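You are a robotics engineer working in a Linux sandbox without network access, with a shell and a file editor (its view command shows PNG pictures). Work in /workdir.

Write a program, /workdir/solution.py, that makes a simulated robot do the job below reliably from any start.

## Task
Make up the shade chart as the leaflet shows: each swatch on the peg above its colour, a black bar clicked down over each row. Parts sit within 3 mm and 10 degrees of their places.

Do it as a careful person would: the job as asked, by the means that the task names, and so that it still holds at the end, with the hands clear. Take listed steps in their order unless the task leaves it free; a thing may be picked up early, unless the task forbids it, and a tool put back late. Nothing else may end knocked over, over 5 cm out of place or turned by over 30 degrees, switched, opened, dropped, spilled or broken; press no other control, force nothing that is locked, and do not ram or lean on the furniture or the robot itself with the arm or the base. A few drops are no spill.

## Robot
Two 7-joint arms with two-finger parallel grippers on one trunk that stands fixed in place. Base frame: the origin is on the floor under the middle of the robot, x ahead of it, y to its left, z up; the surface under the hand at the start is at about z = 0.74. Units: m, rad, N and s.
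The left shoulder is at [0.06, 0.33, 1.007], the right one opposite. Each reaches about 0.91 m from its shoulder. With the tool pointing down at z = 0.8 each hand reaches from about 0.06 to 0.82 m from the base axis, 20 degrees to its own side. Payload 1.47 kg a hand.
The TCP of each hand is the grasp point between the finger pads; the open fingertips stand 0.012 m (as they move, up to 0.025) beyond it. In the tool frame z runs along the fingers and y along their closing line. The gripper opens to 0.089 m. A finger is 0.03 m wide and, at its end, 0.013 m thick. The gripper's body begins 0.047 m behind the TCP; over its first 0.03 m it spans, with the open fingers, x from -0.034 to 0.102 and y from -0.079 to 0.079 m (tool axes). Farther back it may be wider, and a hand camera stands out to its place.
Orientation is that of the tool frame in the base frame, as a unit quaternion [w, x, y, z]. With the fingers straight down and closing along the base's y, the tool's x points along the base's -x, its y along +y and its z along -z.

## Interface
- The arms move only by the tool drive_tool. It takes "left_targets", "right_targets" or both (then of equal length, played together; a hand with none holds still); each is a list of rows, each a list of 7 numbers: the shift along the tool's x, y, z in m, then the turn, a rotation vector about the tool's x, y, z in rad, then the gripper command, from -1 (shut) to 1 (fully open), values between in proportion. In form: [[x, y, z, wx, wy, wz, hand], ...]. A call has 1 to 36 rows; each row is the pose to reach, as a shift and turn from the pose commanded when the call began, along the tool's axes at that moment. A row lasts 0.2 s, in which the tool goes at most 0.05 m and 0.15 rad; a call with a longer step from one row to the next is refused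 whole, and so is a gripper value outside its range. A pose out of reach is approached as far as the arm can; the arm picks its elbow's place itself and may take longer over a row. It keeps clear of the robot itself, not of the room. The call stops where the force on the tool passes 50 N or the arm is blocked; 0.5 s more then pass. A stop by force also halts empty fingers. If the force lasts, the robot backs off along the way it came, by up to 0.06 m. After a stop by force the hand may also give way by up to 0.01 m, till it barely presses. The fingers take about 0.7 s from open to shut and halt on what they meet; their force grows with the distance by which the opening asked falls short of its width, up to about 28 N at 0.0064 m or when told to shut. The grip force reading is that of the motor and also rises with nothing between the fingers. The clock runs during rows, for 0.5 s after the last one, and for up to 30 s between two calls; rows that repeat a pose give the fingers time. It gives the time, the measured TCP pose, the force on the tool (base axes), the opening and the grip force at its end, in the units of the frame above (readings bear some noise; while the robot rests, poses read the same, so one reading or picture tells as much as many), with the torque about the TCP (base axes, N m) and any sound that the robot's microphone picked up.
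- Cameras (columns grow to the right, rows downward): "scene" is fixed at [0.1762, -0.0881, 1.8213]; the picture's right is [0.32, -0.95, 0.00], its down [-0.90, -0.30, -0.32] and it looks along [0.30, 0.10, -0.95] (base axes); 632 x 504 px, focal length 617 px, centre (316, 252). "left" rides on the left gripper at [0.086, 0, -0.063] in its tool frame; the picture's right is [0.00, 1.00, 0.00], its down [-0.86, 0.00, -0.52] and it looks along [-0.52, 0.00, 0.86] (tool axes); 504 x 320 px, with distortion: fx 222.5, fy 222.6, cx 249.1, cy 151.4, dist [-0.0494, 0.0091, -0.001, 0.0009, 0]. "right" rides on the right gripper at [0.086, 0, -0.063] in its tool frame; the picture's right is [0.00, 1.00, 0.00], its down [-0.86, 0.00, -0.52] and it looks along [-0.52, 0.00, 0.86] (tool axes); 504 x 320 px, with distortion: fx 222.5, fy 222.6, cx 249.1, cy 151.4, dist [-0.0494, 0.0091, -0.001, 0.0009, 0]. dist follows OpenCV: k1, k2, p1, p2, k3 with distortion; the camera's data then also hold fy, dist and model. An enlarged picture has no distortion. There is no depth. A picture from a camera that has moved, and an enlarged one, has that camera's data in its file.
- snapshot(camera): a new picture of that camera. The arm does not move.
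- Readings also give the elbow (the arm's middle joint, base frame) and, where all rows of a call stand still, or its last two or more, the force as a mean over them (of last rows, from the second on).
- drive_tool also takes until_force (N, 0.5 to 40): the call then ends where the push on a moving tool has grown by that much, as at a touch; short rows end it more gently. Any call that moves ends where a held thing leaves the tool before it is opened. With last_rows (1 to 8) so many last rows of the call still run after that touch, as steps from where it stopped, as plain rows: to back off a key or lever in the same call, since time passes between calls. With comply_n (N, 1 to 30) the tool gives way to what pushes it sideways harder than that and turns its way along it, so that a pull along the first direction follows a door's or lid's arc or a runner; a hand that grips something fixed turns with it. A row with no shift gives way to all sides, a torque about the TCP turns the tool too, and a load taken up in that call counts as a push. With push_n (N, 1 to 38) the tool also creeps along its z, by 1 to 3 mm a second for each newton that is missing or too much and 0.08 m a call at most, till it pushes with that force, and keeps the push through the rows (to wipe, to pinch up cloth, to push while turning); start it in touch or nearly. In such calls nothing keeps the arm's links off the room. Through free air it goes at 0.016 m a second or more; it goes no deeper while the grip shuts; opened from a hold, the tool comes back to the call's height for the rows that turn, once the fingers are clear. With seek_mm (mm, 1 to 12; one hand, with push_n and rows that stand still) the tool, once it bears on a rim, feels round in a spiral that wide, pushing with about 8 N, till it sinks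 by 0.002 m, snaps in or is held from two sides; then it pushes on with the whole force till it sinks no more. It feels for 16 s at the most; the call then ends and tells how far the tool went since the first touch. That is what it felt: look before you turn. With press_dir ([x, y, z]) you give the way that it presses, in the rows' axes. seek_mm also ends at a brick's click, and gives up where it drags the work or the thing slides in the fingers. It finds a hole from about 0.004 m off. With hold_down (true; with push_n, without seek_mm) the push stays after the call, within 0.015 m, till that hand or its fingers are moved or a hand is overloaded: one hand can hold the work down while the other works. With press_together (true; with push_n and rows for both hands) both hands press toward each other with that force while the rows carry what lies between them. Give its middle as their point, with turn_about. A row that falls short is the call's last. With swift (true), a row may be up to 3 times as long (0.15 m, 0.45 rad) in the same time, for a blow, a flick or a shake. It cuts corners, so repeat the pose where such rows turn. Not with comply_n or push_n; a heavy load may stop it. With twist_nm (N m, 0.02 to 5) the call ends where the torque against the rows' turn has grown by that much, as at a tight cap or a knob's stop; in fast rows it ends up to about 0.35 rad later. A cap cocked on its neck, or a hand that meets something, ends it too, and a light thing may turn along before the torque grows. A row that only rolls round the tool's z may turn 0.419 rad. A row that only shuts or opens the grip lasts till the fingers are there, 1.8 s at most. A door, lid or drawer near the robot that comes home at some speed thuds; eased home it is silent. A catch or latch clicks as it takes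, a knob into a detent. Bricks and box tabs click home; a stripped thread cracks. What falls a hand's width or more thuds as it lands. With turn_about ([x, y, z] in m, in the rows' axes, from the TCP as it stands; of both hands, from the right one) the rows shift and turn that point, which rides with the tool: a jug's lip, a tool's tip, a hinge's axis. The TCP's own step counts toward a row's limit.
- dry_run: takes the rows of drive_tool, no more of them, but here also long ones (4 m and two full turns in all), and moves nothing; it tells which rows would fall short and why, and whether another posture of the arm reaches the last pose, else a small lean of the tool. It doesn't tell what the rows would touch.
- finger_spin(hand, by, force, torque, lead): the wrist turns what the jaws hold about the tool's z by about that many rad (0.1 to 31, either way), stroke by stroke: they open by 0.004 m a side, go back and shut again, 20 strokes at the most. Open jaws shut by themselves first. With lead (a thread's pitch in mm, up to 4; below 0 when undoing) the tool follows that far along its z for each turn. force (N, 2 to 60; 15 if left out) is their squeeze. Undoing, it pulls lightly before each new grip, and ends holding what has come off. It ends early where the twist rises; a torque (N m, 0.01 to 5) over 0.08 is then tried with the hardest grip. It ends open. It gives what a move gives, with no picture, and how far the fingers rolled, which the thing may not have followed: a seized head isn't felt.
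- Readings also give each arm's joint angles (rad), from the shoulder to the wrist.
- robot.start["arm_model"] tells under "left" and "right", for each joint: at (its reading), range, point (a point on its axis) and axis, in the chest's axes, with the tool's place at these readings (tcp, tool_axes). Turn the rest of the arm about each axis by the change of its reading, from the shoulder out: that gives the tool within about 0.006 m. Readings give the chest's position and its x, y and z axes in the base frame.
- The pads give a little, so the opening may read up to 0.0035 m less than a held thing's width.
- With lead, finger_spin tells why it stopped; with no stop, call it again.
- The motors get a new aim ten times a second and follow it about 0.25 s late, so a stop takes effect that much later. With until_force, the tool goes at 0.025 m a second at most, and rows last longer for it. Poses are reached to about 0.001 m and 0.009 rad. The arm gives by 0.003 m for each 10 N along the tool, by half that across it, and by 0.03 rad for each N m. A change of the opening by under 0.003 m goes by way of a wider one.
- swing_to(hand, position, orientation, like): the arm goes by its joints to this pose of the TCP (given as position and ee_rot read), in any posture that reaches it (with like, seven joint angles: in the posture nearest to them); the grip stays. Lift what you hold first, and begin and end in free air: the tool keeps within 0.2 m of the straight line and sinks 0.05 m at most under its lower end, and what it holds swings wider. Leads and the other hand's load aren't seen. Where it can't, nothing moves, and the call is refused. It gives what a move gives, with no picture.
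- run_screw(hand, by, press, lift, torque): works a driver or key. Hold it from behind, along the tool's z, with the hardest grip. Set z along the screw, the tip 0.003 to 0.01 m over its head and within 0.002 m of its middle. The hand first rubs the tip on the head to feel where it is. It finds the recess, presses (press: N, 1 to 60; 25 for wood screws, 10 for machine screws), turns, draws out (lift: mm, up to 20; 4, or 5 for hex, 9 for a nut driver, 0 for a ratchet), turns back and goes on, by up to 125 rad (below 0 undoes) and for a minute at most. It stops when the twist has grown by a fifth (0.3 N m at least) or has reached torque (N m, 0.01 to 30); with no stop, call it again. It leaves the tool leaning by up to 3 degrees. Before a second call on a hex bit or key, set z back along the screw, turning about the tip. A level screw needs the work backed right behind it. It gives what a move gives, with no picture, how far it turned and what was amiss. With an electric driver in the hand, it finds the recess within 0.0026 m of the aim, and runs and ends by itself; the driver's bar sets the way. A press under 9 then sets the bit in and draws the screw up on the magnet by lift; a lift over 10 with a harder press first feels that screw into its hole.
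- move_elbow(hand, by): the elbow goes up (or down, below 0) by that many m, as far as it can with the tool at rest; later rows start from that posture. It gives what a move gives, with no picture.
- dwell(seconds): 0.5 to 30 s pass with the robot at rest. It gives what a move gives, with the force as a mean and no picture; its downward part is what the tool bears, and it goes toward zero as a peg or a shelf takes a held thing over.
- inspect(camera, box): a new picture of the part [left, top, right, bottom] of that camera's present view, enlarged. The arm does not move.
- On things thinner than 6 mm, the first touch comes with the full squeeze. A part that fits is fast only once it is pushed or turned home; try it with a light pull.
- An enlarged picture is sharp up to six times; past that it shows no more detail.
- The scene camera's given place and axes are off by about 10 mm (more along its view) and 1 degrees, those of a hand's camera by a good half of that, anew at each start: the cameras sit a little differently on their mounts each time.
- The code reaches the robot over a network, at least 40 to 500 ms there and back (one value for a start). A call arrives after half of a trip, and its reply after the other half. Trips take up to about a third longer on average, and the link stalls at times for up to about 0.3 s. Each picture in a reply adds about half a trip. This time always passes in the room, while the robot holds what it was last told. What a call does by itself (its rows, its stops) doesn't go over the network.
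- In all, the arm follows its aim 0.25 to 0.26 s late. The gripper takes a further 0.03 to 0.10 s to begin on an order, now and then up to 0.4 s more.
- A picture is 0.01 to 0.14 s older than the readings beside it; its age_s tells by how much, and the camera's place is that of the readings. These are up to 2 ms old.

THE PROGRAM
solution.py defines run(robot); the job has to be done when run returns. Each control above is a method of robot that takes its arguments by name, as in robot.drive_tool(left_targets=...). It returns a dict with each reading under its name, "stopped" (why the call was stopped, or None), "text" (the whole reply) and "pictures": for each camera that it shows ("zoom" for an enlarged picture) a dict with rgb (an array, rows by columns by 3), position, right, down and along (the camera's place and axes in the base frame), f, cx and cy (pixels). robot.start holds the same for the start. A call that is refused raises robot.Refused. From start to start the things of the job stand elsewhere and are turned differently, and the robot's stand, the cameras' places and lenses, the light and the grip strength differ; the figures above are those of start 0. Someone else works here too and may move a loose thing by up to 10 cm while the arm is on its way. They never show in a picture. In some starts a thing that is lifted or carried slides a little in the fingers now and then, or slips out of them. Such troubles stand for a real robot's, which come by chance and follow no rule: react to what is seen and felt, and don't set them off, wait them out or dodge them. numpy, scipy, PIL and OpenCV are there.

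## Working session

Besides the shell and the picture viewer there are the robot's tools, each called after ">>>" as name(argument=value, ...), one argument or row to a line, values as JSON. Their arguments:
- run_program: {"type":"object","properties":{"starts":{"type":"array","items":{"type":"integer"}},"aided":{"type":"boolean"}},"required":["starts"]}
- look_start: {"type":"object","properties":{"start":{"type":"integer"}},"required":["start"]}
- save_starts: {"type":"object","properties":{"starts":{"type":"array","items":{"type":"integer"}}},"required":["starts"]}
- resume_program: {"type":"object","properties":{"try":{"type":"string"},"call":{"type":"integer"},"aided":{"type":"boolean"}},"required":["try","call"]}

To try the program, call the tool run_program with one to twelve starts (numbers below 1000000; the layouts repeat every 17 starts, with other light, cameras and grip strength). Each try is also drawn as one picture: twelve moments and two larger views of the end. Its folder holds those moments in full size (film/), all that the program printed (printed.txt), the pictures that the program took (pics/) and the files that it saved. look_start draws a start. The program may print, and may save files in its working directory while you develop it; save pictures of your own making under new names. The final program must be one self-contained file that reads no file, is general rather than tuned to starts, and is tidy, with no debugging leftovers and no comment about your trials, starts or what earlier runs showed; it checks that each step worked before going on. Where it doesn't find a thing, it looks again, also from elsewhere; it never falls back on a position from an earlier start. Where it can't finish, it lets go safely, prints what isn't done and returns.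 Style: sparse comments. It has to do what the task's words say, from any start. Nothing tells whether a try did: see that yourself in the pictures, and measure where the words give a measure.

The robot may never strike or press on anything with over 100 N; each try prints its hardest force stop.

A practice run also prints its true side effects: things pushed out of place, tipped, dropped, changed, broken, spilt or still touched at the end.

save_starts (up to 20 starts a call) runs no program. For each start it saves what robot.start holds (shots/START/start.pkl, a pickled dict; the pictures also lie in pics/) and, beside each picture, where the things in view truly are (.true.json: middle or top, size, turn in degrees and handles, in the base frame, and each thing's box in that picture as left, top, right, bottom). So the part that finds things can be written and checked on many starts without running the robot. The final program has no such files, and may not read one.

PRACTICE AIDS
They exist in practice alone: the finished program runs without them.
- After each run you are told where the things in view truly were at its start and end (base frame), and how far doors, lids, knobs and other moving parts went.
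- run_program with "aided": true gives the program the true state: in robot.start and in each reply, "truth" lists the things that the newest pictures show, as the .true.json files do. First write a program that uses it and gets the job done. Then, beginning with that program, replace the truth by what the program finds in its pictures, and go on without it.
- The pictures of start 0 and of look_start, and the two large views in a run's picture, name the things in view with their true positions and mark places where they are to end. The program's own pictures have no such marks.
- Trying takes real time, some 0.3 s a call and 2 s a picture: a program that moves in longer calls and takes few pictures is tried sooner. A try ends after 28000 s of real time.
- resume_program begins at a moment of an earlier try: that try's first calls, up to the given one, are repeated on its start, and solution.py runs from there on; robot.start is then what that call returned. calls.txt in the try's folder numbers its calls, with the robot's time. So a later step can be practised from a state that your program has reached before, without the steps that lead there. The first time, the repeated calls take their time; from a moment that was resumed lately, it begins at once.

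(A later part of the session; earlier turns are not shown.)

```bash
cd /workdir; ls runs/003_start0 runs/003_start0/pics; cat runs/003_start0/calls.txt
```

```text
runs/003_start0:
calls.txt
film
film.png
pics
printed.txt
solution.py

runs/003_start0/pics:
000_left.json
000_left.png
000_right.json
000_right.png
000_scene.json
000_scene.png
002_zoom.json
002_zoom.png
004_left.json
004_left.png
005_zoom.json
005_zoom.png
008_zoom.json
008_zoom.png
009_zoom.json
009_zoom.png
010_zoom.json
010_zoom.png
011_zoom.json
011_zoom.png
013_left.json
013_left.png
016_left.json
016_left.png
017_zoom.json
017_zoom.png
020_left.json
020_left.png
021_zoom.json
021_zoom.png
025_right.json
025_right.png
026_zoom.json
026_zoom.png
1 1.6 s drive_tool
2 1.7 s inspect
3 4.9 s drive_tool
4 4.9 s snapshot
5 5.1 s inspect
6 6.4 s drive_tool
7 6.5 s inspect
8 6.6 s inspect
9 6.7 s inspect
10 6.8 s inspect
11 9.0 s drive_tool
12 9.1 s snapshot
13 10.3 s drive_tool
14 10.3 s snapshot
15 10.5 s inspect
16 13.5 s drive_tool
17 15.0 s drive_tool
18 15.1 s snapshot
19 15.2 s inspect
20 16.6 s drive_tool
21 18.0 s drive_tool
22 18.1 s snapshot
23 18.2 s inspect
24 19.6 s drive_tool
```

```bash
cd /workdir; cat > dev/mont.py <<'EOF'
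import sys
from PIL import Image, ImageDraw
def mont(files, out, cols=3, scale=1.0):
    ims=[Image.open(f).convert('RGB') for f in files]
    if scale!=1: ims=[i.resize((int(i.width*scale),int(i.height*scale)),Image.LANCZOS) for i in ims]
    w=max(i.width for i in ims); h=max(i.height for i in ims)
    M=Image.new('RGB',(w*min(cols,len(ims)),h*((len(ims)+cols-1)//cols)))
    for k,i in enumerate(ims):
        ImageDraw.Draw(i).text((3,3),files[k].split('/')[-1],fill=(255,255,0))
        M.paste(i,((k%cols)*w,(k//cols)*h))
    M.save(out)
if __name__=='__main__':
    mont(sys.argv[4:],sys.argv[1],int(sys.argv[2]),float(sys.argv[3]))
EOF
P=runs/003_start0/pics; python3 dev/mont.py view/a.png 2 1.5 $P/002_zoom.png $P/005_zoom.png;  python3 dev/mont.py view/b.png 2 1.5 $P/008_zoom.png $P/009_zoom.png $P/010_zoom.png $P/011_zoom.png; python3 dev/mont.py view/c.png 3 1.25 $P/013_left.png $P/016_left.png $P/017_zoom.png $P/020_left.png $P/021_zoom.png $P/025_right.png $P/026_zoom.png
```

```text
(no output)
```

View /workdir/view/a.png

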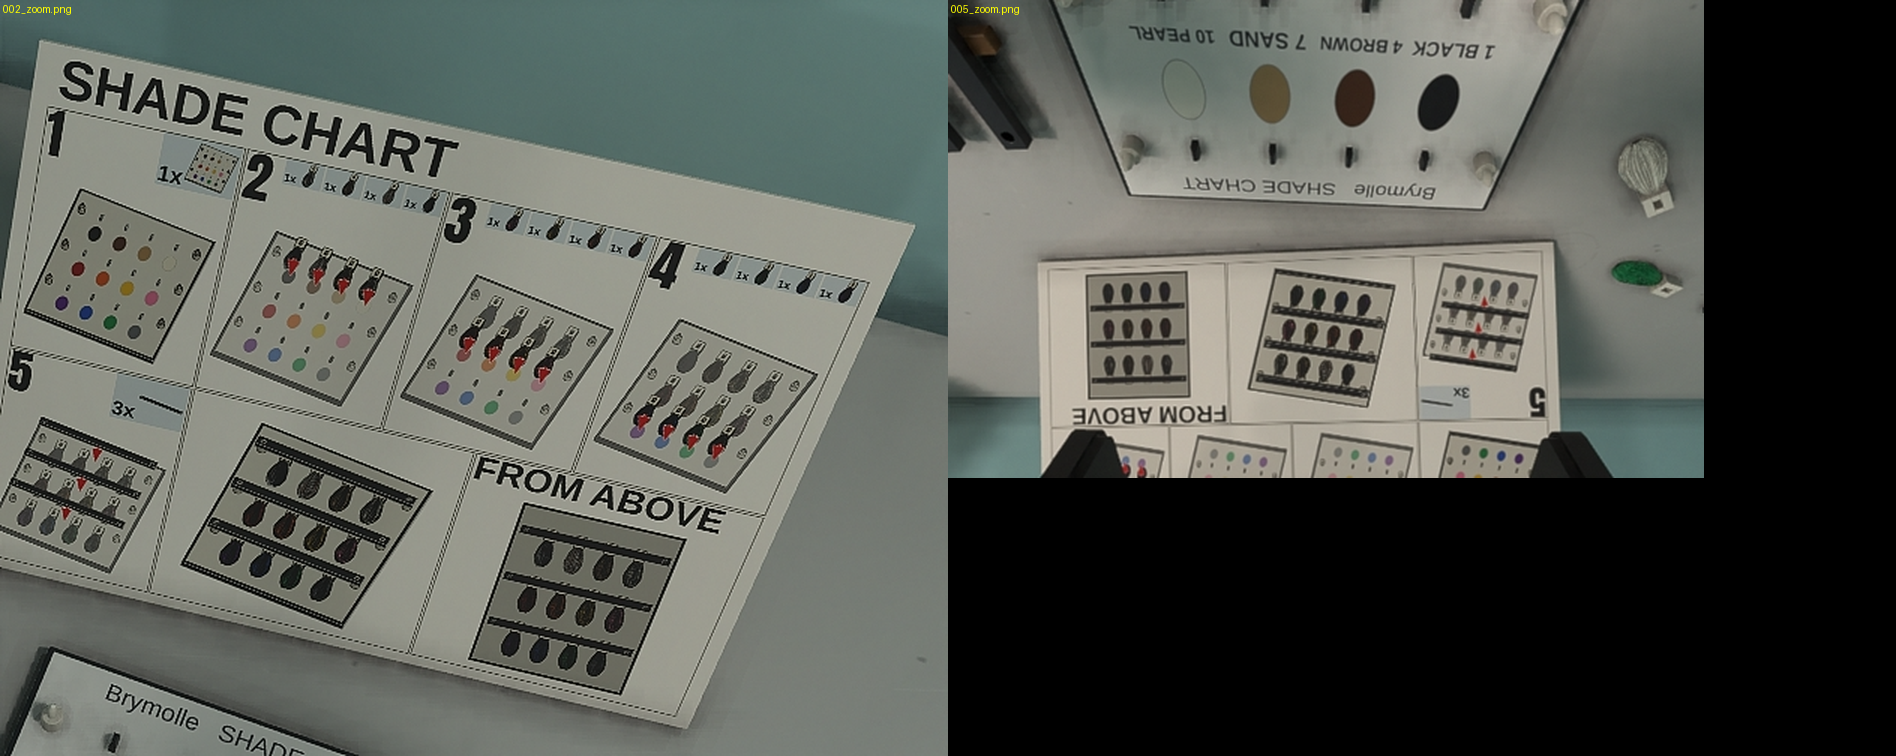

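View /workdir/view/c.png

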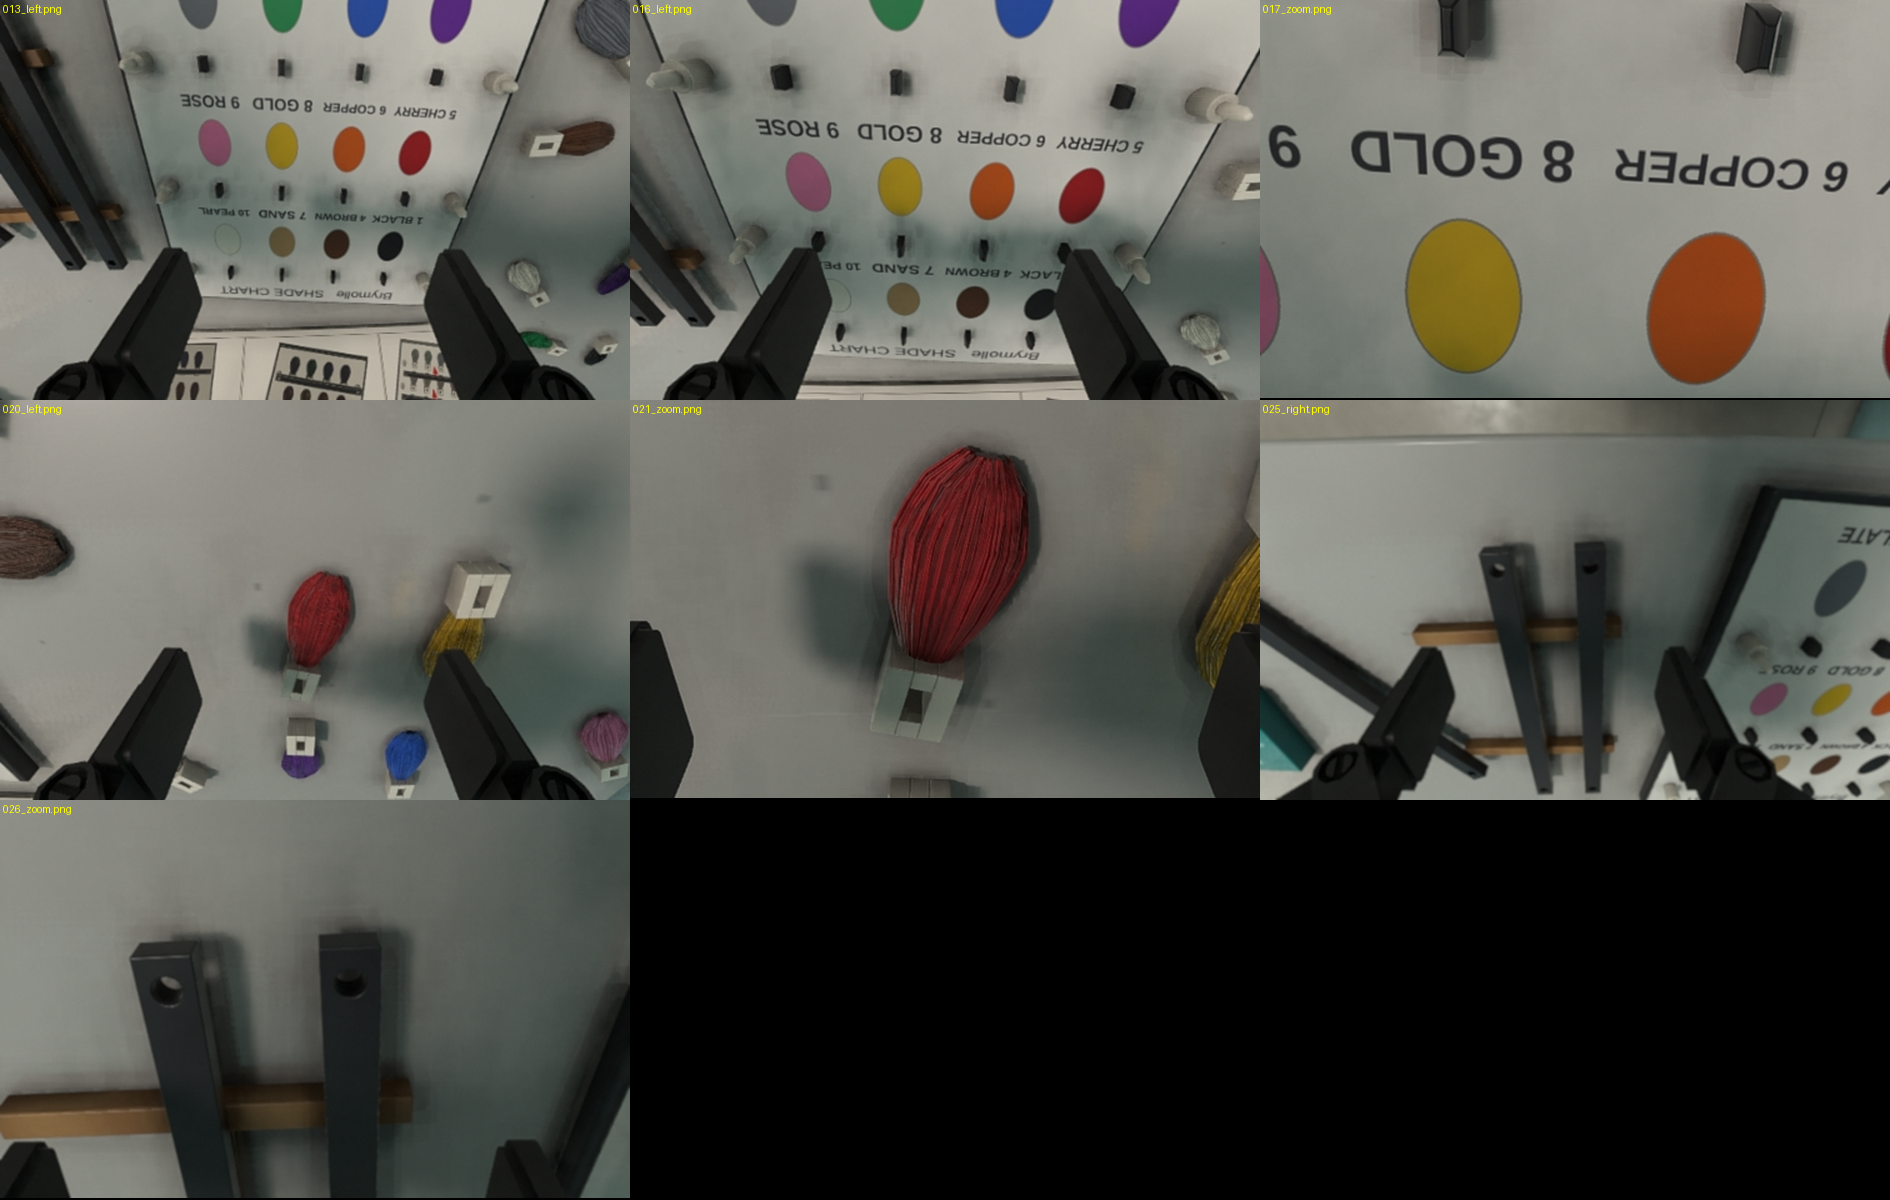

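```bash
cd /workdir; cat > dev/truth.py <<'EOF'
import json, numpy as np, pickle
def truth(s):
    T={}; bars=[]
    for c in ['scene','left','right']:
        for t in json.load(open(f'/workdir/shots/{s}/pics/000_{c}.true.json'))['things']:
            if t['name']=='clamp bar':
                if t['centre'] not in [b['centre'] for b in bars]: bars.append(t)
            else: T[t['name']]=t
    return T,bars
def start(s): return pickle.load(open(f'/workdir/shots/{s}/start.pkl','rb'))
EOF
cd dev; python3 -c "
from truth import *
for s in range(17):
    T,bars=truth(s); d=start(s)
    sw=[t for n,t in T.items() if 'swatch' in n]
    C=np.array([t['centre'] for t in sw])
    r=np.sort(np.linalg.norm(C[:,:2]-[.06,.33],axis=1))
    print(s,d['chest position'],d['arm_model']['left']['point'][0],d['left_position'],d['right_position'],r[[0,-4,-3,-2,-1]].round(3), [round(float(np.linalg.norm(np.array(b['centre'][:2])-[.06,-.33])),3) for b in bars], d['pictures']['scene']['position'], d['pictures']['scene']['f'], d['pictures']['left']['f'])
"; cat ../runs/003_start0/pics/0{13,16,20}_left.json
```

```text
0 [0.0, -0.0001, 1.0069] [0.06, 0.33, 0.0] [0.3891, 0.2506, 1.0738] [0.4322, -0.1655, 1.0426] [0.342 0.578 0.611 0.7   0.717] [0.431, 0.43, 0.433] [ 0.1762 -0.0881  1.8213] 617.1 222.5
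1 [0.0001, -0.0, 1.007] [0.06, 0.33, 0.0] [0.3846, 0.2571, 1.0891] [0.4302, -0.1706, 1.0194] [0.445 0.644 0.704 0.712 0.737] [0.538, 0.531, 0.612] [ 0.4045 -0.2414  1.8148] 624.2 222.5
2 [-0.0001, -0.0, 1.0069] [0.06, 0.33, 0.0] [0.398, 0.236, 1.0883] [0.3887, -0.0456, 1.083] [0.36  0.598 0.656 0.68  0.732] [0.533, 0.542, 0.575] [ 0.3485 -0.1238  1.8638] 531.2 222.5
3 [-0.0, -0.0, 1.0071] [0.06, 0.33, 0.0] [0.3927, 0.2447, 1.0855] [0.3875, -0.0562, 1.0868] [0.353 0.562 0.568 0.586 0.665] [0.497, 0.485, 0.472] [ 0.3083 -0.0894  1.8454] 623.9 222.5
4 [-0.0, -0.0001, 1.007] [0.06, 0.33, 0.0] [0.4796, 0.2348, 0.9871] [0.4292, -0.1735, 1.0724] [0.424 0.695 0.732 0.787 0.808] [0.581, 0.627, 0.536] [ 0.2964 -0.2892  1.814 ] 570.3 222.5
5 [-0.0001, -0.0001, 1.0069] [0.06, 0.33, 0.0] [0.3995, 0.2338, 1.0359] [0.4852, -0.0947, 1.0254] [0.336 0.553 0.596 0.644 0.718] [0.451, 0.529, 0.531] [ 0.2546 -0.2862  1.7757] 508.6 222.5
6 [0.0, 0.0002, 1.0069] [0.06, 0.33, 0.0] [0.4609, 0.2699, 0.9864] [0.4536, -0.0912, 0.9835] [0.35  0.629 0.644 0.681 0.734] [0.517, 0.547, 0.457] [ 0.3584 -0.045   1.8639] 598.0 222.5
7 [-0.0002, 0.0001, 1.007] [0.06, 0.33, 0.0] [0.3808, 0.2629, 1.0814] [0.3869, -0.0615, 1.0588] [0.266 0.538 0.55  0.612 0.684] [0.396, 0.417, 0.427] [ 0.2839 -0.2004  1.8356] 537.3 222.5
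8 [-0.0, -0.0001, 1.0069] [0.06, 0.33, 0.0] [0.424, 0.1851, 1.0371] [0.4467, -0.121, 1.0087] [0.495 0.765 0.806 0.828 0.868] [0.676, 0.662, 0.676] [ 0.3747 -0.2022  1.8395] 578.9 222.5
9 [-0.0001, 0.0001, 1.0069] [0.06, 0.33, 0.0] [0.4203, 0.2886, 1.0253] [0.4448, -0.1276, 0.982] [0.493 0.72  0.726 0.793 0.857] [0.656, 0.652, 0.584] [ 0.3225 -0.0898  1.8278] 521.6 222.5
10 [0.0001, -0.0001, 1.0069] [0.06, 0.33, 0.0] [0.4749, 0.3206, 1.0297] [0.4434, -0.1322, 1.0354] [0.393 0.689 0.761 0.765 0.857] [0.676, 0.612, 0.605] [ 0.2893 -0.1219  1.7639] 567.9 222.5
11 [0.0002, 0.0003, 1.0072] [0.06, 0.33, 0.0] [0.4263, 0.1808, 1.0164] [0.3777, -0.1033, 1.0721] [0.412 0.593 0.604 0.76  0.799] [0.506, 0.604, 0.472] [ 0.3729 -0.1601  1.8966] 488.8 222.5
12 [0.0, -0.0001, 1.007] [0.06, 0.33, 0.0] [0.4952, 0.2753, 1.0238] [0.4246, -0.1842, 1.0338] [0.355 0.629 0.689 0.69  0.709] [0.415, 0.415, 0.64] [-0.0321 -0.1677  2.1968] 692.4 222.5
13 [-0.0, 0.0002, 1.007] [0.06, 0.33, 0.0] [0.4571, 0.2323, 1.0061] [0.4303, -0.1703, 1.0371] [0.442 0.716 0.722 0.756 0.854] [0.691, 0.545, 0.568] [ 0.4451 -0.2158  1.81  ] 492.9 222.5
14 [-0.0001, -0.0001, 1.0071] [0.06, 0.33, 0.0] [0.4988, 0.3895, 1.0621] [0.4487, -0.1142, 1.0509] [0.185 0.452 0.473 0.522 0.651] [0.403, 0.256, 0.257] [ 0.2328 -0.899   1.1666] 601.0 222.5
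15 [0.0, 0.0, 1.0068] [0.06, 0.33, 0.0] [0.4458, 0.2325, 1.0099] [0.4465, -0.1222, 0.9839] [0.327 0.602 0.619 0.703 0.709] [0.584, 0.476, 0.474] [ 0.305  -0.0655  1.8673] 582.5 222.5
16 [0.0, 0.0001, 1.0069] [0.06, 0.33, 0.0] [0.4921, 0.3425, 1.0342] [0.4487, -0.1118, 0.9933] [0.299 0.522 0.531 0.616 0.641] [0.424, 0.492, 0.376] [0.1866 0.1431 1.8298] 583.6 222.5
{"position": [0.4087, -0.0935, 0.9344], "right": [0.0008, 1.0, 0.0044], "down": [0.8553, -0.0031, 0.5181], "along": [0.5181, 0.0034, -0.8553], "f": 222.5, "cx": 249.1, "cy": 151.4, "fy": 222.6, "dist": [-0.0494, 0.0091, -0.001, 0.0009, 0], "model": "radial", "age_s": 0.02}{"position": [0.4104, -0.0926, 0.8752], "right": [0.0003, 1.0, -0.0006], "down": [0.8556, 0.0001, 0.5176], "along": [0.5176, -0.0006, -0.8556], "f": 222.5, "cx": 249.1, "cy": 151.4, "fy": 222.6, "dist": [-0.0494, 0.0091, -0.001, 0.0009, 0], "model": "radial", "age_s": 0.031}{"position": [0.4383, 0.229, 0.8433], "right": [0.0008, 1.0, -0.0011], "down": [0.8552, -0.0001, 0.5182], "along": [0.5182, -0.0013, -0.8552], "f": 222.5, "cx": 249.1, "cy": 151.4, "fy": 222.6, "dist": [-0.0494, 0.0091, -0.001, 0.0009, 0], "model": "radial", "age_s": 0.021}
```

```bash
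cd /workdir/dev; cat > ortho.py <<'EOF'
from truth import *
import cv2
def proj(pic,P):
    d=P-pic['position']; z=d@pic['along']; x=d@pic['right']/z; y=d@pic['down']/z
    if 'dist' in pic:
        k1,k2,p1,p2,k3=pic['dist']; r=x*x+y*y; k=1+k1*r+k2*r*r
        x,y=x*k+2*p1*x*y+p2*(r+2*x*x),y*k+p1*(r+2*y*y)+2*p2*x*y
    return np.stack([x*pic['f']+pic['cx'],y*pic.get('fy',pic['f'])+pic['cy']],-1)
if __name__=='__main__':
    ims=[]
    for s in [0,3,8,14,1,9]:
        pic=start(s)['pictures']['scene']
        X,Y=np.meshgrid(np.arange(1.3,0.1,-0.0025),np.arange(0.8,-0.7,-0.0025),indexing='ij')
        uv=proj(pic,np.stack([X,Y,0*X+0.74],-1)).astype(np.float32)
        im=cv2.remap(pic['rgb'],uv[...,0],uv[...,1],cv2.INTER_LINEAR)
        for x in np.arange(0.2,1.3,0.1):
            r=int((1.3-x)/0.0025); im[r,::4]=(255,255,0); cv2.putText(im,'%.1f'%x,(0,r),0,0.4,(255,255,0))
        for y in np.arange(-0.6,0.8,0.1):
            c=int((0.8-y)/0.0025); im[::4,c]=(255,255,0); cv2.putText(im,'%.1f'%y,(c,10),0,0.4,(255,255,0))
        ims.append(im)
    cv2.imwrite('../view/a.png',np.vstack([np.hstack(ims[:3]),np.hstack(ims[3:])])[...,::-1])
EOF
python3 ortho.py
```

```text
(no output)
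```

View /workdir/view/a.png

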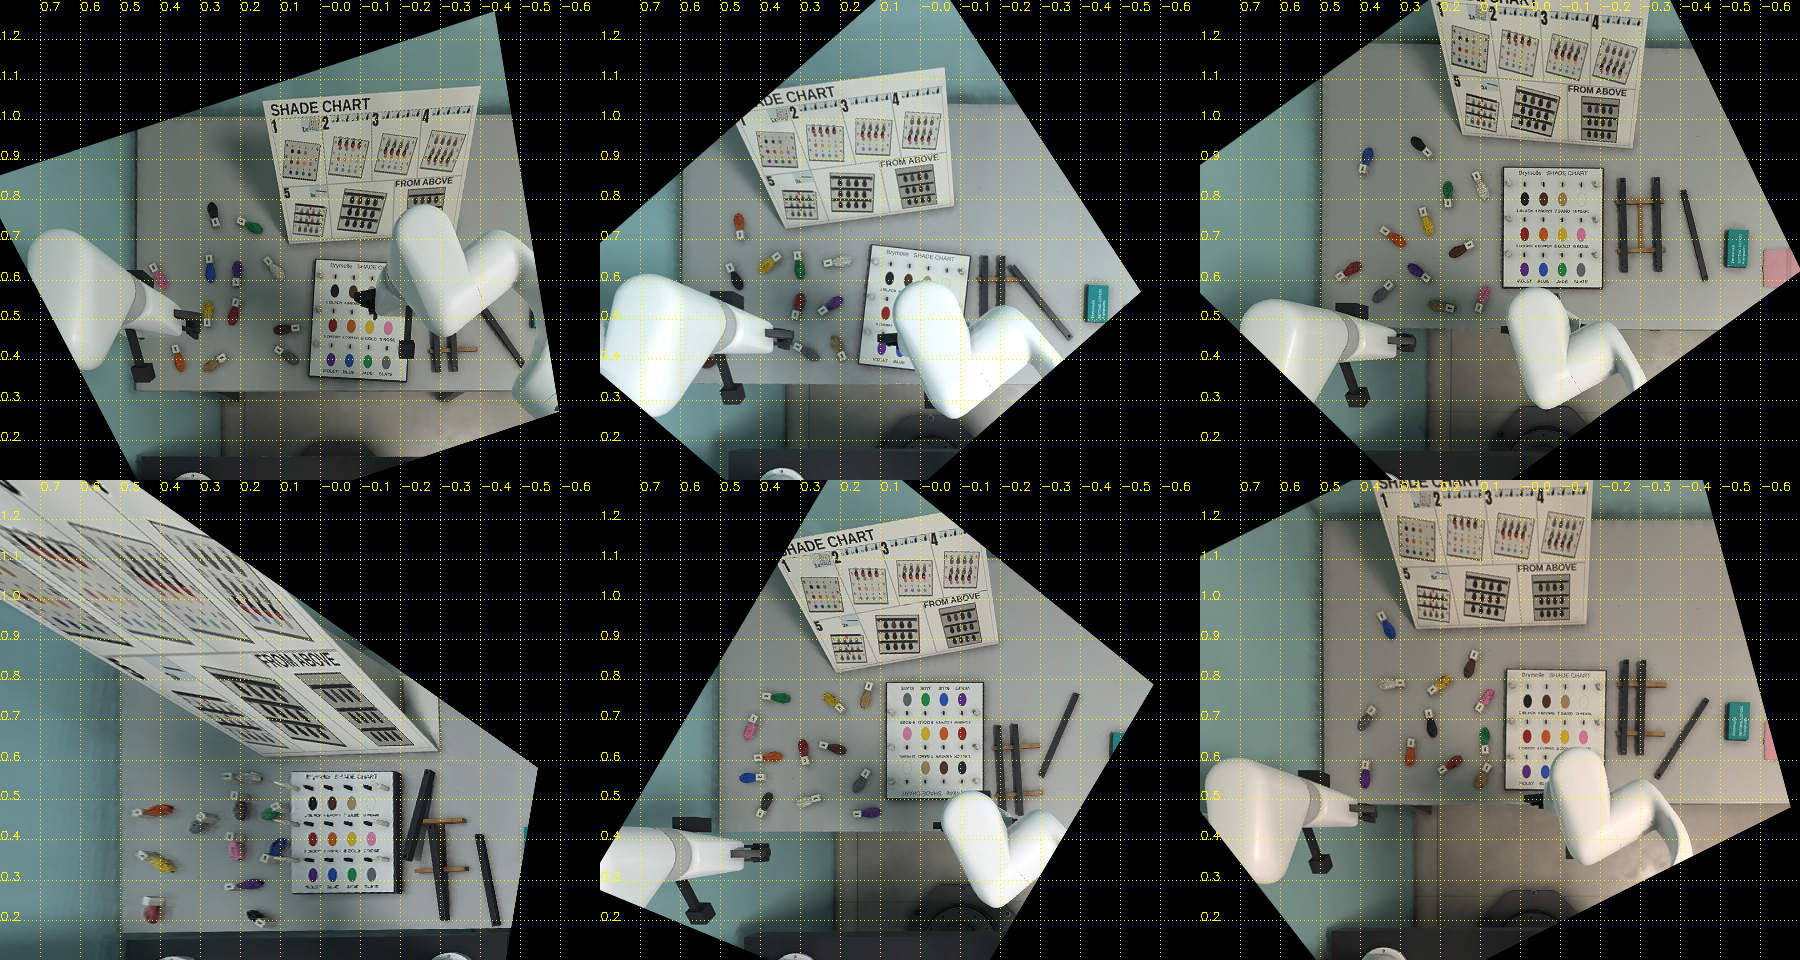

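```bash
cd /workdir; cat > dev/base.py <<'EOF'
import numpy as np, cv2, pickle
from scipy.spatial.transform import Rotation as Rot
np.set_printoptions(precision=4, suppress=True, linewidth=200)
def quat_R(q):
    return Rot.from_quat([q[1], q[2], q[3], q[0]]).as_matrix()

DOWN = np.diag([-1.0, 1.0, -1.0])
def tool_R(yaw, pitch=0.0, roll=0.0):
    return Rot.from_euler('z', yaw).as_matrix() @ Rot.from_euler('y', -pitch).as_matrix() @ Rot.from_euler('x', roll).as_matrix() @ DOWN
LOG = []
class Arm:
    def __init__(self, robot, side):
        self.robot, self.side = robot, side
        self.take(robot.start)
        self.g = 1.0
    def take(self, r):
        self.last = r
        self.p = np.array(r[self.side + '_position'])
        self.R = quat_R(r[self.side + '_ee_rot'])
    def drive(self, rows, **kw):
        r = self.robot.drive_tool(**{self.side + '_targets': [[float(x) for x in q] for q in rows]}, **kw)
        self.take(r)
        return r
    def move(self, p, R=None, g=None, step=0.045, turn=0.14, hold=0, quiet=False, **kw):
        R = self.R if R is None else R
        if g is not None: self.g = g
        d = self.R.T @ (np.array(p) - self.p)
        w = Rot.from_matrix(self.R.T @ R).as_rotvec()
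        n = int(max(1, np.ceil(np.linalg.norm(d) / step), np.ceil(np.linalg.norm(w) / turn)))
        r = self.drive([[*(d * k / n), *(w * k / n), self.g] for k in list(range(1, n + 1)) + [n] * hold], **kw)
        s = self.side
        if not quiet:
            print(s, 'to', np.round(p, 4), 'err mm', ((self.p - p) * 1000).round(1), 'mrad', (Rot.from_matrix(self.R @ R.T).as_rotvec() * 1000).round(0), 'F', r[s + '_contact_force'], 'op', r[s + '_opening'], r[s + '_gripper_force'], r['stopped'], 't', r['time'], 'q', np.round(r[s + '_joint angles'], 2), [l for l in r['text'].split('\n') if not l.startswith(('left', 'right', 'chest', 'time'))])
        return r
    def snap(self, tag, box=None):
        r = self.robot.snapshot(camera=self.side) if box is None else self.robot.inspect(camera=self.side, box=box)
        pic = r['pictures'][self.side if box is None else 'zoom']
        LOG.append(dict(tag=tag, side=self.side, pic=pic, p=self.p, R=self.R, truth=r.get('truth'), keys=list(r)))
        return pic
def save():
    pickle.dump(LOG, open('log.pkl', 'wb'))
EOF
cat > dev/e2.py <<'EOF'
def run(robot):
    L, R = Arm(robot, 'left'), Arm(robot, 'right')
    R.move([0.45, -0.12, 0.9], tool_R(0))
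    for i in range(2):
        r = robot.dwell(seconds=1); print(r['right_position'], r['right_ee_rot'])
    for i in range(3): R.move([0.45, -0.12, 0.9], tool_R(0))
    for d in [0.0003, 0.0003, 0.0005, 0.001, -0.0003, -0.0003, -0.001, 0, 0.005, -0.005]:
        p0 = R.p; R.drive([[d, d, 0, 0, 0, 0, 1]]); print(d, ((R.p - p0) * 1000).round(1))
    for d in [0.05, -0.05, 0.05, -0.05]:
        p0 = R.p; R.drive([[d*k/2, 0, 0, 0, 0, 0, 1] for k in (1, 2)]); print(d, ((R.p - p0) * 1000).round(1))
    for d in [0.05, -0.05]:
        p0 = R.p; R.drive([[d*k/2, 0, 0, 0, 0, 0, 1] for k in (1, 2, 2, 2, 2)]); print(d, ((R.p - p0) * 1000).round(1))
    for g in [0.5, 0, -0.25, -0.5, -0.75, -0.9, -1, 1]:
        r = R.drive([[0, 0, 0, 0, 0, 0, g]]); print(g, r['right_opening'], r['right_gripper_force'], r['time'])
    c = np.array([0.504, -0.091, 0.75])
    cam = np.array([0.086, 0, -0.063]); along = np.array([-0.518, 0, 0.855])
    for yaw, pitch, dist in [(0, -0.3, 0.26), (0, 0.2, 0.28), (-0.8, 0, 0.26), (-1.6, -0.3, 0.26), (-2.4, -0.2, 0.26), (-3.1, -0.5, 0.26)]:
        Rm = tool_R(yaw, pitch)
        p = c - Rm @ along * dist - Rm @ cam
        R.move(p, Rm, hold=2)
        R.snap('board')
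        R.snap('boardz', [126, 50, 378, 210])
    robot.inspect(camera='scene', box=[330, 150, 560, 380])
    # side views of the pegs and posts
    R.move([0.45, -0.12, 0.9], tool_R(-1.57, 0), hold=2)
    R.move([0.43, -0.10, 0.81], tool_R(-1.57, 0.25), hold=2)
    R.snap('side'); R.snap('sidez', [190, 60, 310, 140]); R.snap('sidez', [190, 130, 310, 210])
    R.move([0.43, -0.10, 0.9], tool_R(-1.57, 0.0), hold=2)
    R.move([0.43, -0.10, 0.9], tool_R(0, 0.0), hold=2)
    R.move([0.43, -0.02, 0.81], tool_R(0, 0.25), hold=2)
    R.snap('side'); R.snap('sidez', [190, 130, 310, 210]); R.snap('sidez', [280, 130, 400, 210])
    R.move([0.43, -0.10, 0.9], tool_R(0, 0.0), hold=2)
    for x, pitch in [(0.38, -0.54), (0.45, -0.54), (0.40, 0.2)]:
        R.move([x, -0.30, 0.81], tool_R(0, pitch), hold=2)
        R.snap('bar'); R.snap('barz', [170, 100, 330, 200])
    R.move([0.45, -0.3, 0.95], tool_R(0, 0.0), hold=2)
    c = np.array([0.484, 0.096, 0.75])
    for yaw, pitch, dist in [(0, -0.54, 0.13), (0, 0.2, 0.15), (-1.57, 0.2, 0.15), (-1.57, -0.54, 0.13)]:
        Rm = tool_R(yaw, pitch)
        p = c - Rm @ along * dist - Rm @ cam
        p[2] = max(p[2], 0.81)
        L.move(p, Rm, hold=2)
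        L.snap('sw'); L.snap('swz', [169, 100, 329, 200])
    save()
EOF
cat dev/base.py dev/e2.py > solution.py
```

```text
(no output)
```

>>> run_program(
  starts=[0],
  aided=true,
)

```text
start 0: the program ran to its end; ended at 76 s after 83 calls; force stops 0; side effects: none; picture: runs/004_start0/film.png
truly, at the start (base frame, m): shade board middle [0.504, -0.091, 0.759], turned -93.0 degrees; black swatch middle [0.775, 0.28, 0.746], turned 105.0 degrees; brown swatch middle [0.484, 0.096, 0.746], turned -176.0 degrees; beige swatch middle [0.398, 0.277, 0.746], turned -148.0 degrees; white swatch middle [0.636, 0.126, 0.746], turned -50.0 degrees; red swatch middle [0.528, 0.229, 0.746], turned -104.0 degrees; orange swatch middle [0.411, 0.369, 0.746], turned -77.0 degrees; yellow swatch middle [0.522, 0.295, 0.746], turned 91.0 degrees; pink swatch middle [0.618, 0.419, 0.746], turned -61.0 degrees; purple swatch middle [0.624, 0.221, 0.746], turned 88.0 degrees; blue swatch middle [0.637, 0.29, 0.746], turned -88.0 degrees; green swatch middle [0.746, 0.189, 0.746], turned -23.0 degrees; grey swatch middle [0.417, 0.095, 0.746], turned -34.0 degrees; clamp bar middle [0.488, -0.278, 0.754], turned 3.0 degrees; clamp bar middle [0.49, -0.32, 0.754], turned 3.0 degrees; clamp bar middle [0.481, -0.433, 0.75], turned -144.0 degrees
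truly, at the end (base frame, m): shade board middle [0.504, -0.091, 0.759], turned -93.0 degrees; black swatch middle [0.775, 0.28, 0.746], turned 105.0 degrees; brown swatch middle [0.484, 0.096, 0.746], turned -176.0 degrees; beige swatch middle [0.398, 0.277, 0.746], turned -148.0 degrees; white swatch middle [0.636, 0.126, 0.746], turned -50.0 degrees; red swatch middle [0.528, 0.229, 0.746], turned -104.0 degrees; orange swatch middle [0.411, 0.369, 0.746], turned -77.0 degrees; pink swatch middle [0.618, 0.419, 0.746], turned -61.0 degrees; purple swatch middle [0.624, 0.221, 0.746], turned 88.0 degrees; blue swatch middle [0.637, 0.29, 0.746], turned -88.0 degrees; green swatch middle [0.746, 0.189, 0.746], turned -23.0 degrees; grey swatch middle [0.417, 0.095, 0.746], turned -34.0 degrees; clamp bar middle [0.488, -0.278, 0.754], turned 3.0 degrees; clamp bar middle [0.49, -0.32, 0.754], turned 3.0 degrees; clamp bar middle [0.481, -0.433, 0.75], turned -144.0 degrees; bar rest middle [0.49, -0.32, 0.745], turned 3.0 degrees
-1.] F [0.5, -0.2, -0.1] op 0.0888 0.0 None t 51.2 q [ 2.3   0.14 -1.76  2.27  0.17  0.91 -1.15] []
right to [ 0.43 -0.1   0.9 ] err mm [-1.5 -1.  -2.2] mrad [-2. -4.  2.] F [0.0, 0.3, 0.3] op 0.0888 0.1 None t 54.6 q [ 2.5   0.09 -1.96  2.29  0.1   0.88 -2.66] []
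right to [ 0.43 -0.02  0.81] err mm [-0.2  1.6  4.2] mrad [1. 1. 4.] F [-0.2, -0.7, 0.2] op 0.0888 0.0 None t 56.2 q [ 2.91 -0.37 -2.17  2.29 -0.87  0.61 -1.74] []
right to [ 0.43 -0.1   0.9 ] err mm [-1.6  2.9 -2.2] mrad [2. 0. 0.] F [0.4, 0.7, 0.3] op 0.0888 0.0 None t 58.1 q [ 2.11 -0.36 -1.48  2.26 -0.44  0.96 -2.24] []
right to [ 0.38 -0.3   0.81] err mm [-0.2 -5.3 -1.2] mrad [-1.  0. -2.] F [0.7, -1.1, 0.4] op 0.0888 0.0 None t 60.3 q [ 1.98 -0.65 -1.86  2.25 -0.51  1.34 -2.62] []
right to [ 0.45 -0.3   0.81] err mm [ 1.1 -1.5  1.4] mrad [ 1.  0. -4.] F [-0.3, -0.3, -0.3] op 0.0888 0.0 None t 62.0 q [ 2.22 -0.78 -2.    1.96 -0.55  1.45 -2.62] []
right to [ 0.4  -0.3   0.81] err mm [-0.4  2.4 -0.5] mrad [2. 2. 0.] F [-0.1, 0.9, -0.2] op 0.0888 0.0 None t 64.4 q [ 1.18 -0.47 -1.24  2.79 -1.    0.52 -2.33] []
right to [ 0.45 -0.3   0.95] err mm [-1.5  0.8 -2.5] mrad [-2. -2. -2.] F [0.1, 0.9, -0.4] op 0.0888 0.0 None t 66.4 q [ 1.31 -0.58 -1.09  2.33 -0.56  1.18 -2.6 ] []
left to [0.5248 0.096  0.81  ] err mm [-0.4  1.1 -0.5] mrad [-4. -2. -5.] F [-0.2, -0.2, 0.2] op 0.089 0.1 None t 69.0 q [ 0.38  0.76 -0.    1.39  0.2   1.5  -2.84] []
left to [0.4792 0.096  0.8156] err mm [ 0.9 -1.1  0.2] mrad [6. 6. 5.] F [-0.3, 0.0, 0.5] op 0.089 0.1 None t 71.4 q [ 0.64  0.2  -0.1   2.34 -0.2   0.45 -2.43] []
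left to [0.484  0.1008 0.8156] err mm [-4.9 -5.3 -0.7] mrad [  8. -14. 673.] F [0.7, -0.4, -0.8] op 0.089 0.0 stopped in row 9 (left hand): the arm was blocked (forearm on something outside); the commanded pose is now the measured one t 74.0 q [-0.66  0.45  1.12  2.33 -0.69  0.51 -3.07] ['the left forearm leant on something, up to 48 N', 'stops so far: 1', 'stopped in row 9 (left hand): the arm was blocked (forearm on something outside); the commanded pose is now the measured one']
left to [0.484  0.0552 0.81  ] err mm [-4.4 28.9  5.3] mrad [-686. -264.  617.] F [0.1, 0.7, 0.6] op 0.089 0.1 stopped in row 2 (left hand): the arm was blocked; the commanded pose is now the measured one t 75.9 q [-0.61  0.47  1.11  2.3  -0.72  0.56 -3.03] ['the left forearm leant on something, up to 34 N', 'stops so far: 2', 'stopped in row 2 (left hand): the arm was blocked; the commanded pose is now the measured one']
```

```bash
cd /workdir; head -42 runs/004_start0/printed.txt | cut -c1-190; ls runs/004_start0 runs/004_start0/pics | grep -v json | tr '\n' ' '
```

```text
right to [ 0.45 -0.12  0.9 ] err mm [-2.1  0.2 -0.8] mrad [-2.  2.  0.] F [-0.2, -0.1, -0.4] op 0.089 0.1 None t 1.6 q [ 1.54 -0.02 -1.05  2.26 -0.02  0.9  -2.63] []
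[0.448, -0.1198, 0.8993] [0.0, 0.0, 1.0, 0.0]
[0.448, -0.1198, 0.8993] [0.0, 0.0, 1.0, 0.0]
right to [ 0.45 -0.12  0.9 ] err mm [0.8 0.  0.1] mrad [0. 0. 0.] F [-0.4, -0.4, 0.3] op 0.089 0.1 None t 5.5 q [ 1.54 -0.   -1.05  2.25 -0.01  0.9  -2.64] []
right to [ 0.45 -0.12  0.9 ] err mm [0.7 0.2 0.1] mrad [0. 0. 0.] F [0.3, -0.3, -0.5] op 0.089 0.0 None t 6.3 q [ 1.54 -0.01 -1.05  2.25 -0.01  0.9  -2.64] []
right to [ 0.45 -0.12  0.9 ] err mm [-0.2 -0.8  0.4] mrad [0. 0. 0.] F [0.1, 0.0, -0.1] op 0.089 0.0 None t 7.2 q [ 1.54 -0.01 -1.05  2.25 -0.02  0.9  -2.64] []
0.0003 [-0.4  0.8  0.9]
0.0003 [-0.4  0.9 -1. ]
0.0005 [ 0.  -0.1  0.1]
0.001 [-1.6  1.1  0.6]
-0.0003 [ 1.   0.6 -0.9]
-0.0003 [ 0.3 -1.4 -0.2]
-0.001 [ 0.1 -1.1  0.1]
0 [0.  0.1 0. ]
0.005 [-5.   5.5 -0.6]
-0.005 [ 5.1 -4.5  1.4]
0.05 [-49.   -0.8   1.9]
-0.05 [50.4 -1.4 -0.5]
0.05 [-51.2   3.   -0.3]
-0.05 [50.5 -0.2 -3.4]
0.05 [-49.1  -1.5   1.9]
-0.05 [49.5 -2.  -0.1]
0.5 0.0668 0.2 23.3
0 0.0448 0.1 24.3
-0.25 0.0329 0.1 25.3
-0.5 0.022 0.0 26.2
-0.75 0.0109 0.1 27.2
-0.9 0.0044 0.2 28.2
-1 0.0001 22.6 29.0
1 0.0888 0.0 30.3
right to [ 0.5046 -0.091   0.9166] err mm [2.1 4.1 0.3] mrad [ 2. -1.  2.] F [0.7, -0.4, 0.5] op 0.0888 0.0 None t 31.9 q [ 1.18  0.58 -0.95  1.62  0.54  1.5  -3.03] []
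right to [ 0.4111 -0.091   0.9112] err mm [-2.  -1.   0.3] mrad [-0.  4.  2.] F [0.2, 0.2, 0.1] op 0.0888 0.1 None t 34.0 q [ 1.62 -0.31 -0.95  2.44 -0.53  0.8  -2.11] []
right to [ 0.4701 -0.0561  0.9093] err mm [ 0.6 -0.8  0.2] mrad [ 2. -1. -6.] F [-0.4, 0.0, 0.2] op 0.0888 0.1 None t 36.4 q [ 1.58  0.27 -1.06  2.04  0.29  0.99 -1.96] []
right to [ 0.504  -0.0916  0.9166] err mm [ 0.2 -0.2 -1.1] mrad [-0.  0. -2.] F [0.2, -0.2, 0.7] op 0.0888 0.0 None t 39.0 q [ 1.48  0.22 -1.14  2.12  0.61  0.91 -1.55] []
right to [ 0.5158 -0.0802  0.9158] err mm [ 0.4  0.1 -0.3] mrad [-4. -4.  2.] F [0.3, -1.3, 0.0] op 0.0888 0.0 None t 41.5 q [ 1.75  0.39 -1.35  2.11  0.6   0.83 -0.68] []
right to [ 0.4704 -0.0924  0.9131] err mm [ 0.6 -1.2  2.7] mrad [5. 5. 5.] F [0.4, 0.0, -0.1] op 0.0888 0.1 None t 43.9 q [ 2.34  0.7  -1.73  2.46  0.88  0.51 -0.05] []
right to [ 0.45 -0.12  0.9 ] err mm [-0.7 -0.3 -1.3] mrad [ 1. -1. -1.] F [0.2, 0.0, 0.6] op 0.0888 0.1 None t 47.7 q [ 2.13  0.08 -1.65  2.26  0.1   0.9  -1.15] []
right to [ 0.43 -0.1   0.81] err mm [0.6 1.7 0.7] mrad [-1.  1. -5.] F [0.1, 1.1, 0.4] op 0.0888 0.0 None t 49.3 q [ 1.7   0.5  -1.09  2.21  0.32  0.87 -1.17] []
right to [ 0.43 -0.1   0.9 ] err mm [0.3 0.1 0.8] mrad [-4.  1. -1.] F [0.5, -0.2, -0.1] op 0.0888 0.0 None t 51.2 q [ 2.3   0.14 -1.76  2.27  0.17  0.91 -1.15] []
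right to [ 0.43 -0.1   0.9 ] err mm [-1.5 -1.  -2.2] mrad [-2. -4.  2.] F [0.0, 0.3, 0.3] op 0.0888 0.1 None t 54.6 q [ 2.5   0.09 -1.96  2.29  0.1   0.88 -2.66] []
right to [ 0.43 -0.02  0.81] err mm [-0.2  1.6  4.2] mrad [1. 1. 4.] F [-0.2, -0.7, 0.2] op 0.0888 0.0 None t 56.2 q [ 2.91 -0.37 -2.17  2.29 -0.87  0.61 -1.74] []
right to [ 0.43 -0.1   0.9 ] err mm [-1.6  2.9 -2.2] mrad [2. 0. 0.] F [0.4, 0.7, 0.3] op 0.0888 0.0 None t 58.1 q [ 2.11 -0.36 -1.48  2.26 -0.44  0.96 -2.24] []
runs/004_start0: calls.txt film film.png log.pkl pics printed.txt solution.py  runs/004_start0/pics: 000_left.png 000_right.png 000_scene.png 037_right.png 038_zoom.png 041_right.png 042_zoom.png 044_right.png 045_zoom.png 048_right.png 049_zoom.png 051_right.png 052_zoom.png 054_right.png 055_zoom.png 057_zoom.png 061_right.png 062_zoom.png 063_zoom.png 068_right.png 069_zoom.png 070_zoom.png 074_right.png 075_zoom.png 077_right.png 078_zoom.png 080_right.png 081_zoom.png 085_left.png 086_zoom.png 088_left.png 090_zoom.png 092_left.png 093_zoom.png 095_left.png 096_zoom.png 
```

View /workdir/runs/004_start0/film.png

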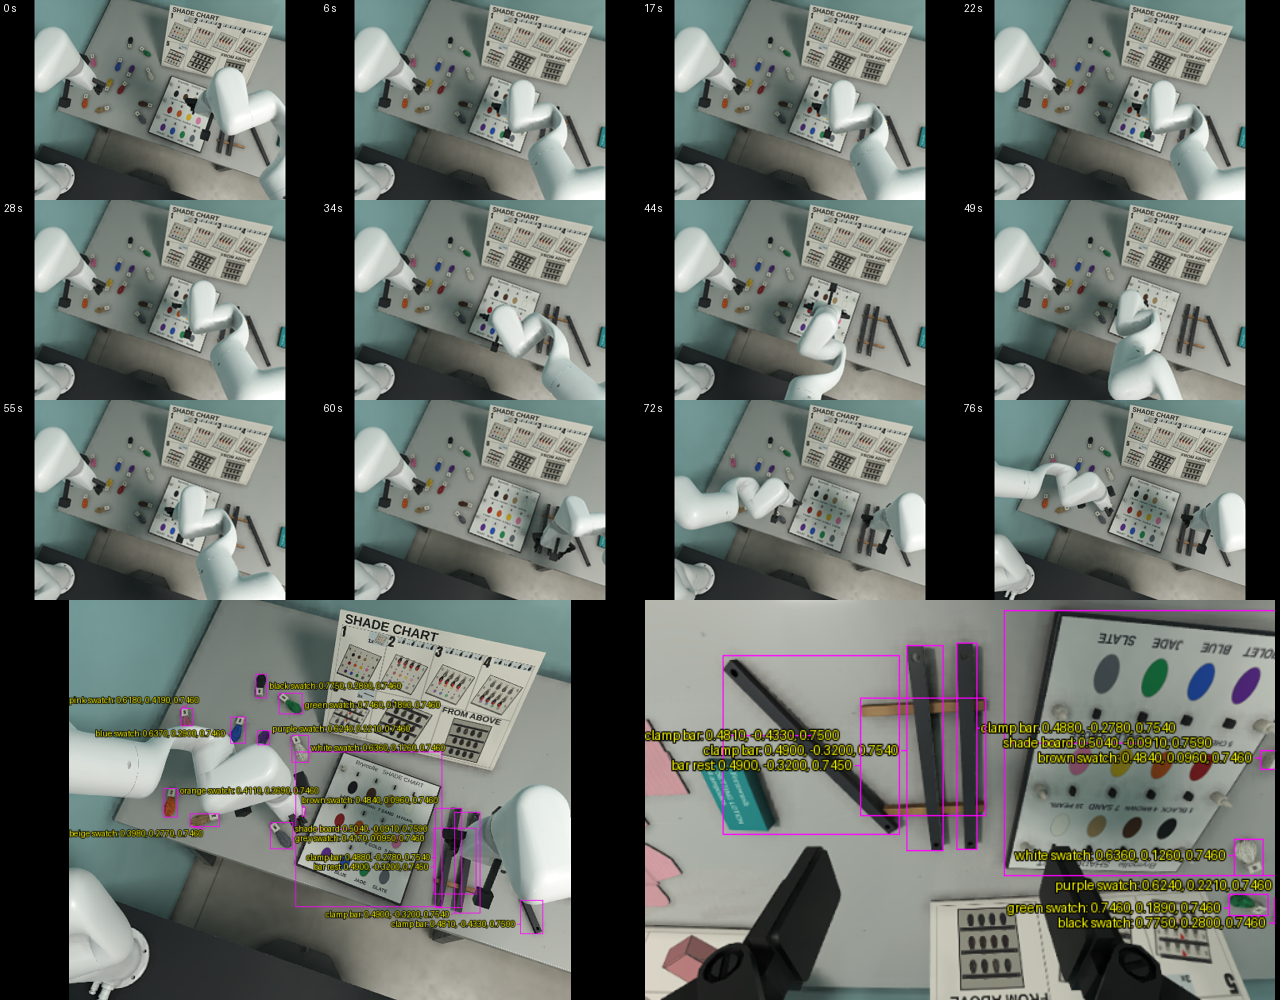

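```bash
cd /workdir; P=runs/004_start0/pics; python3 dev/mont.py view/a.png 4 0.95 $P/037_right.png $P/042_zoom.png $P/062_zoom.png $P/063_zoom.png $P/069_zoom.png $P/070_zoom.png $P/075_zoom.png $P/081_zoom.png $P/086_zoom.png $P/090_zoom.png $P/093_zoom.png $P/057_zoom.png
```

```text
(no output)
```

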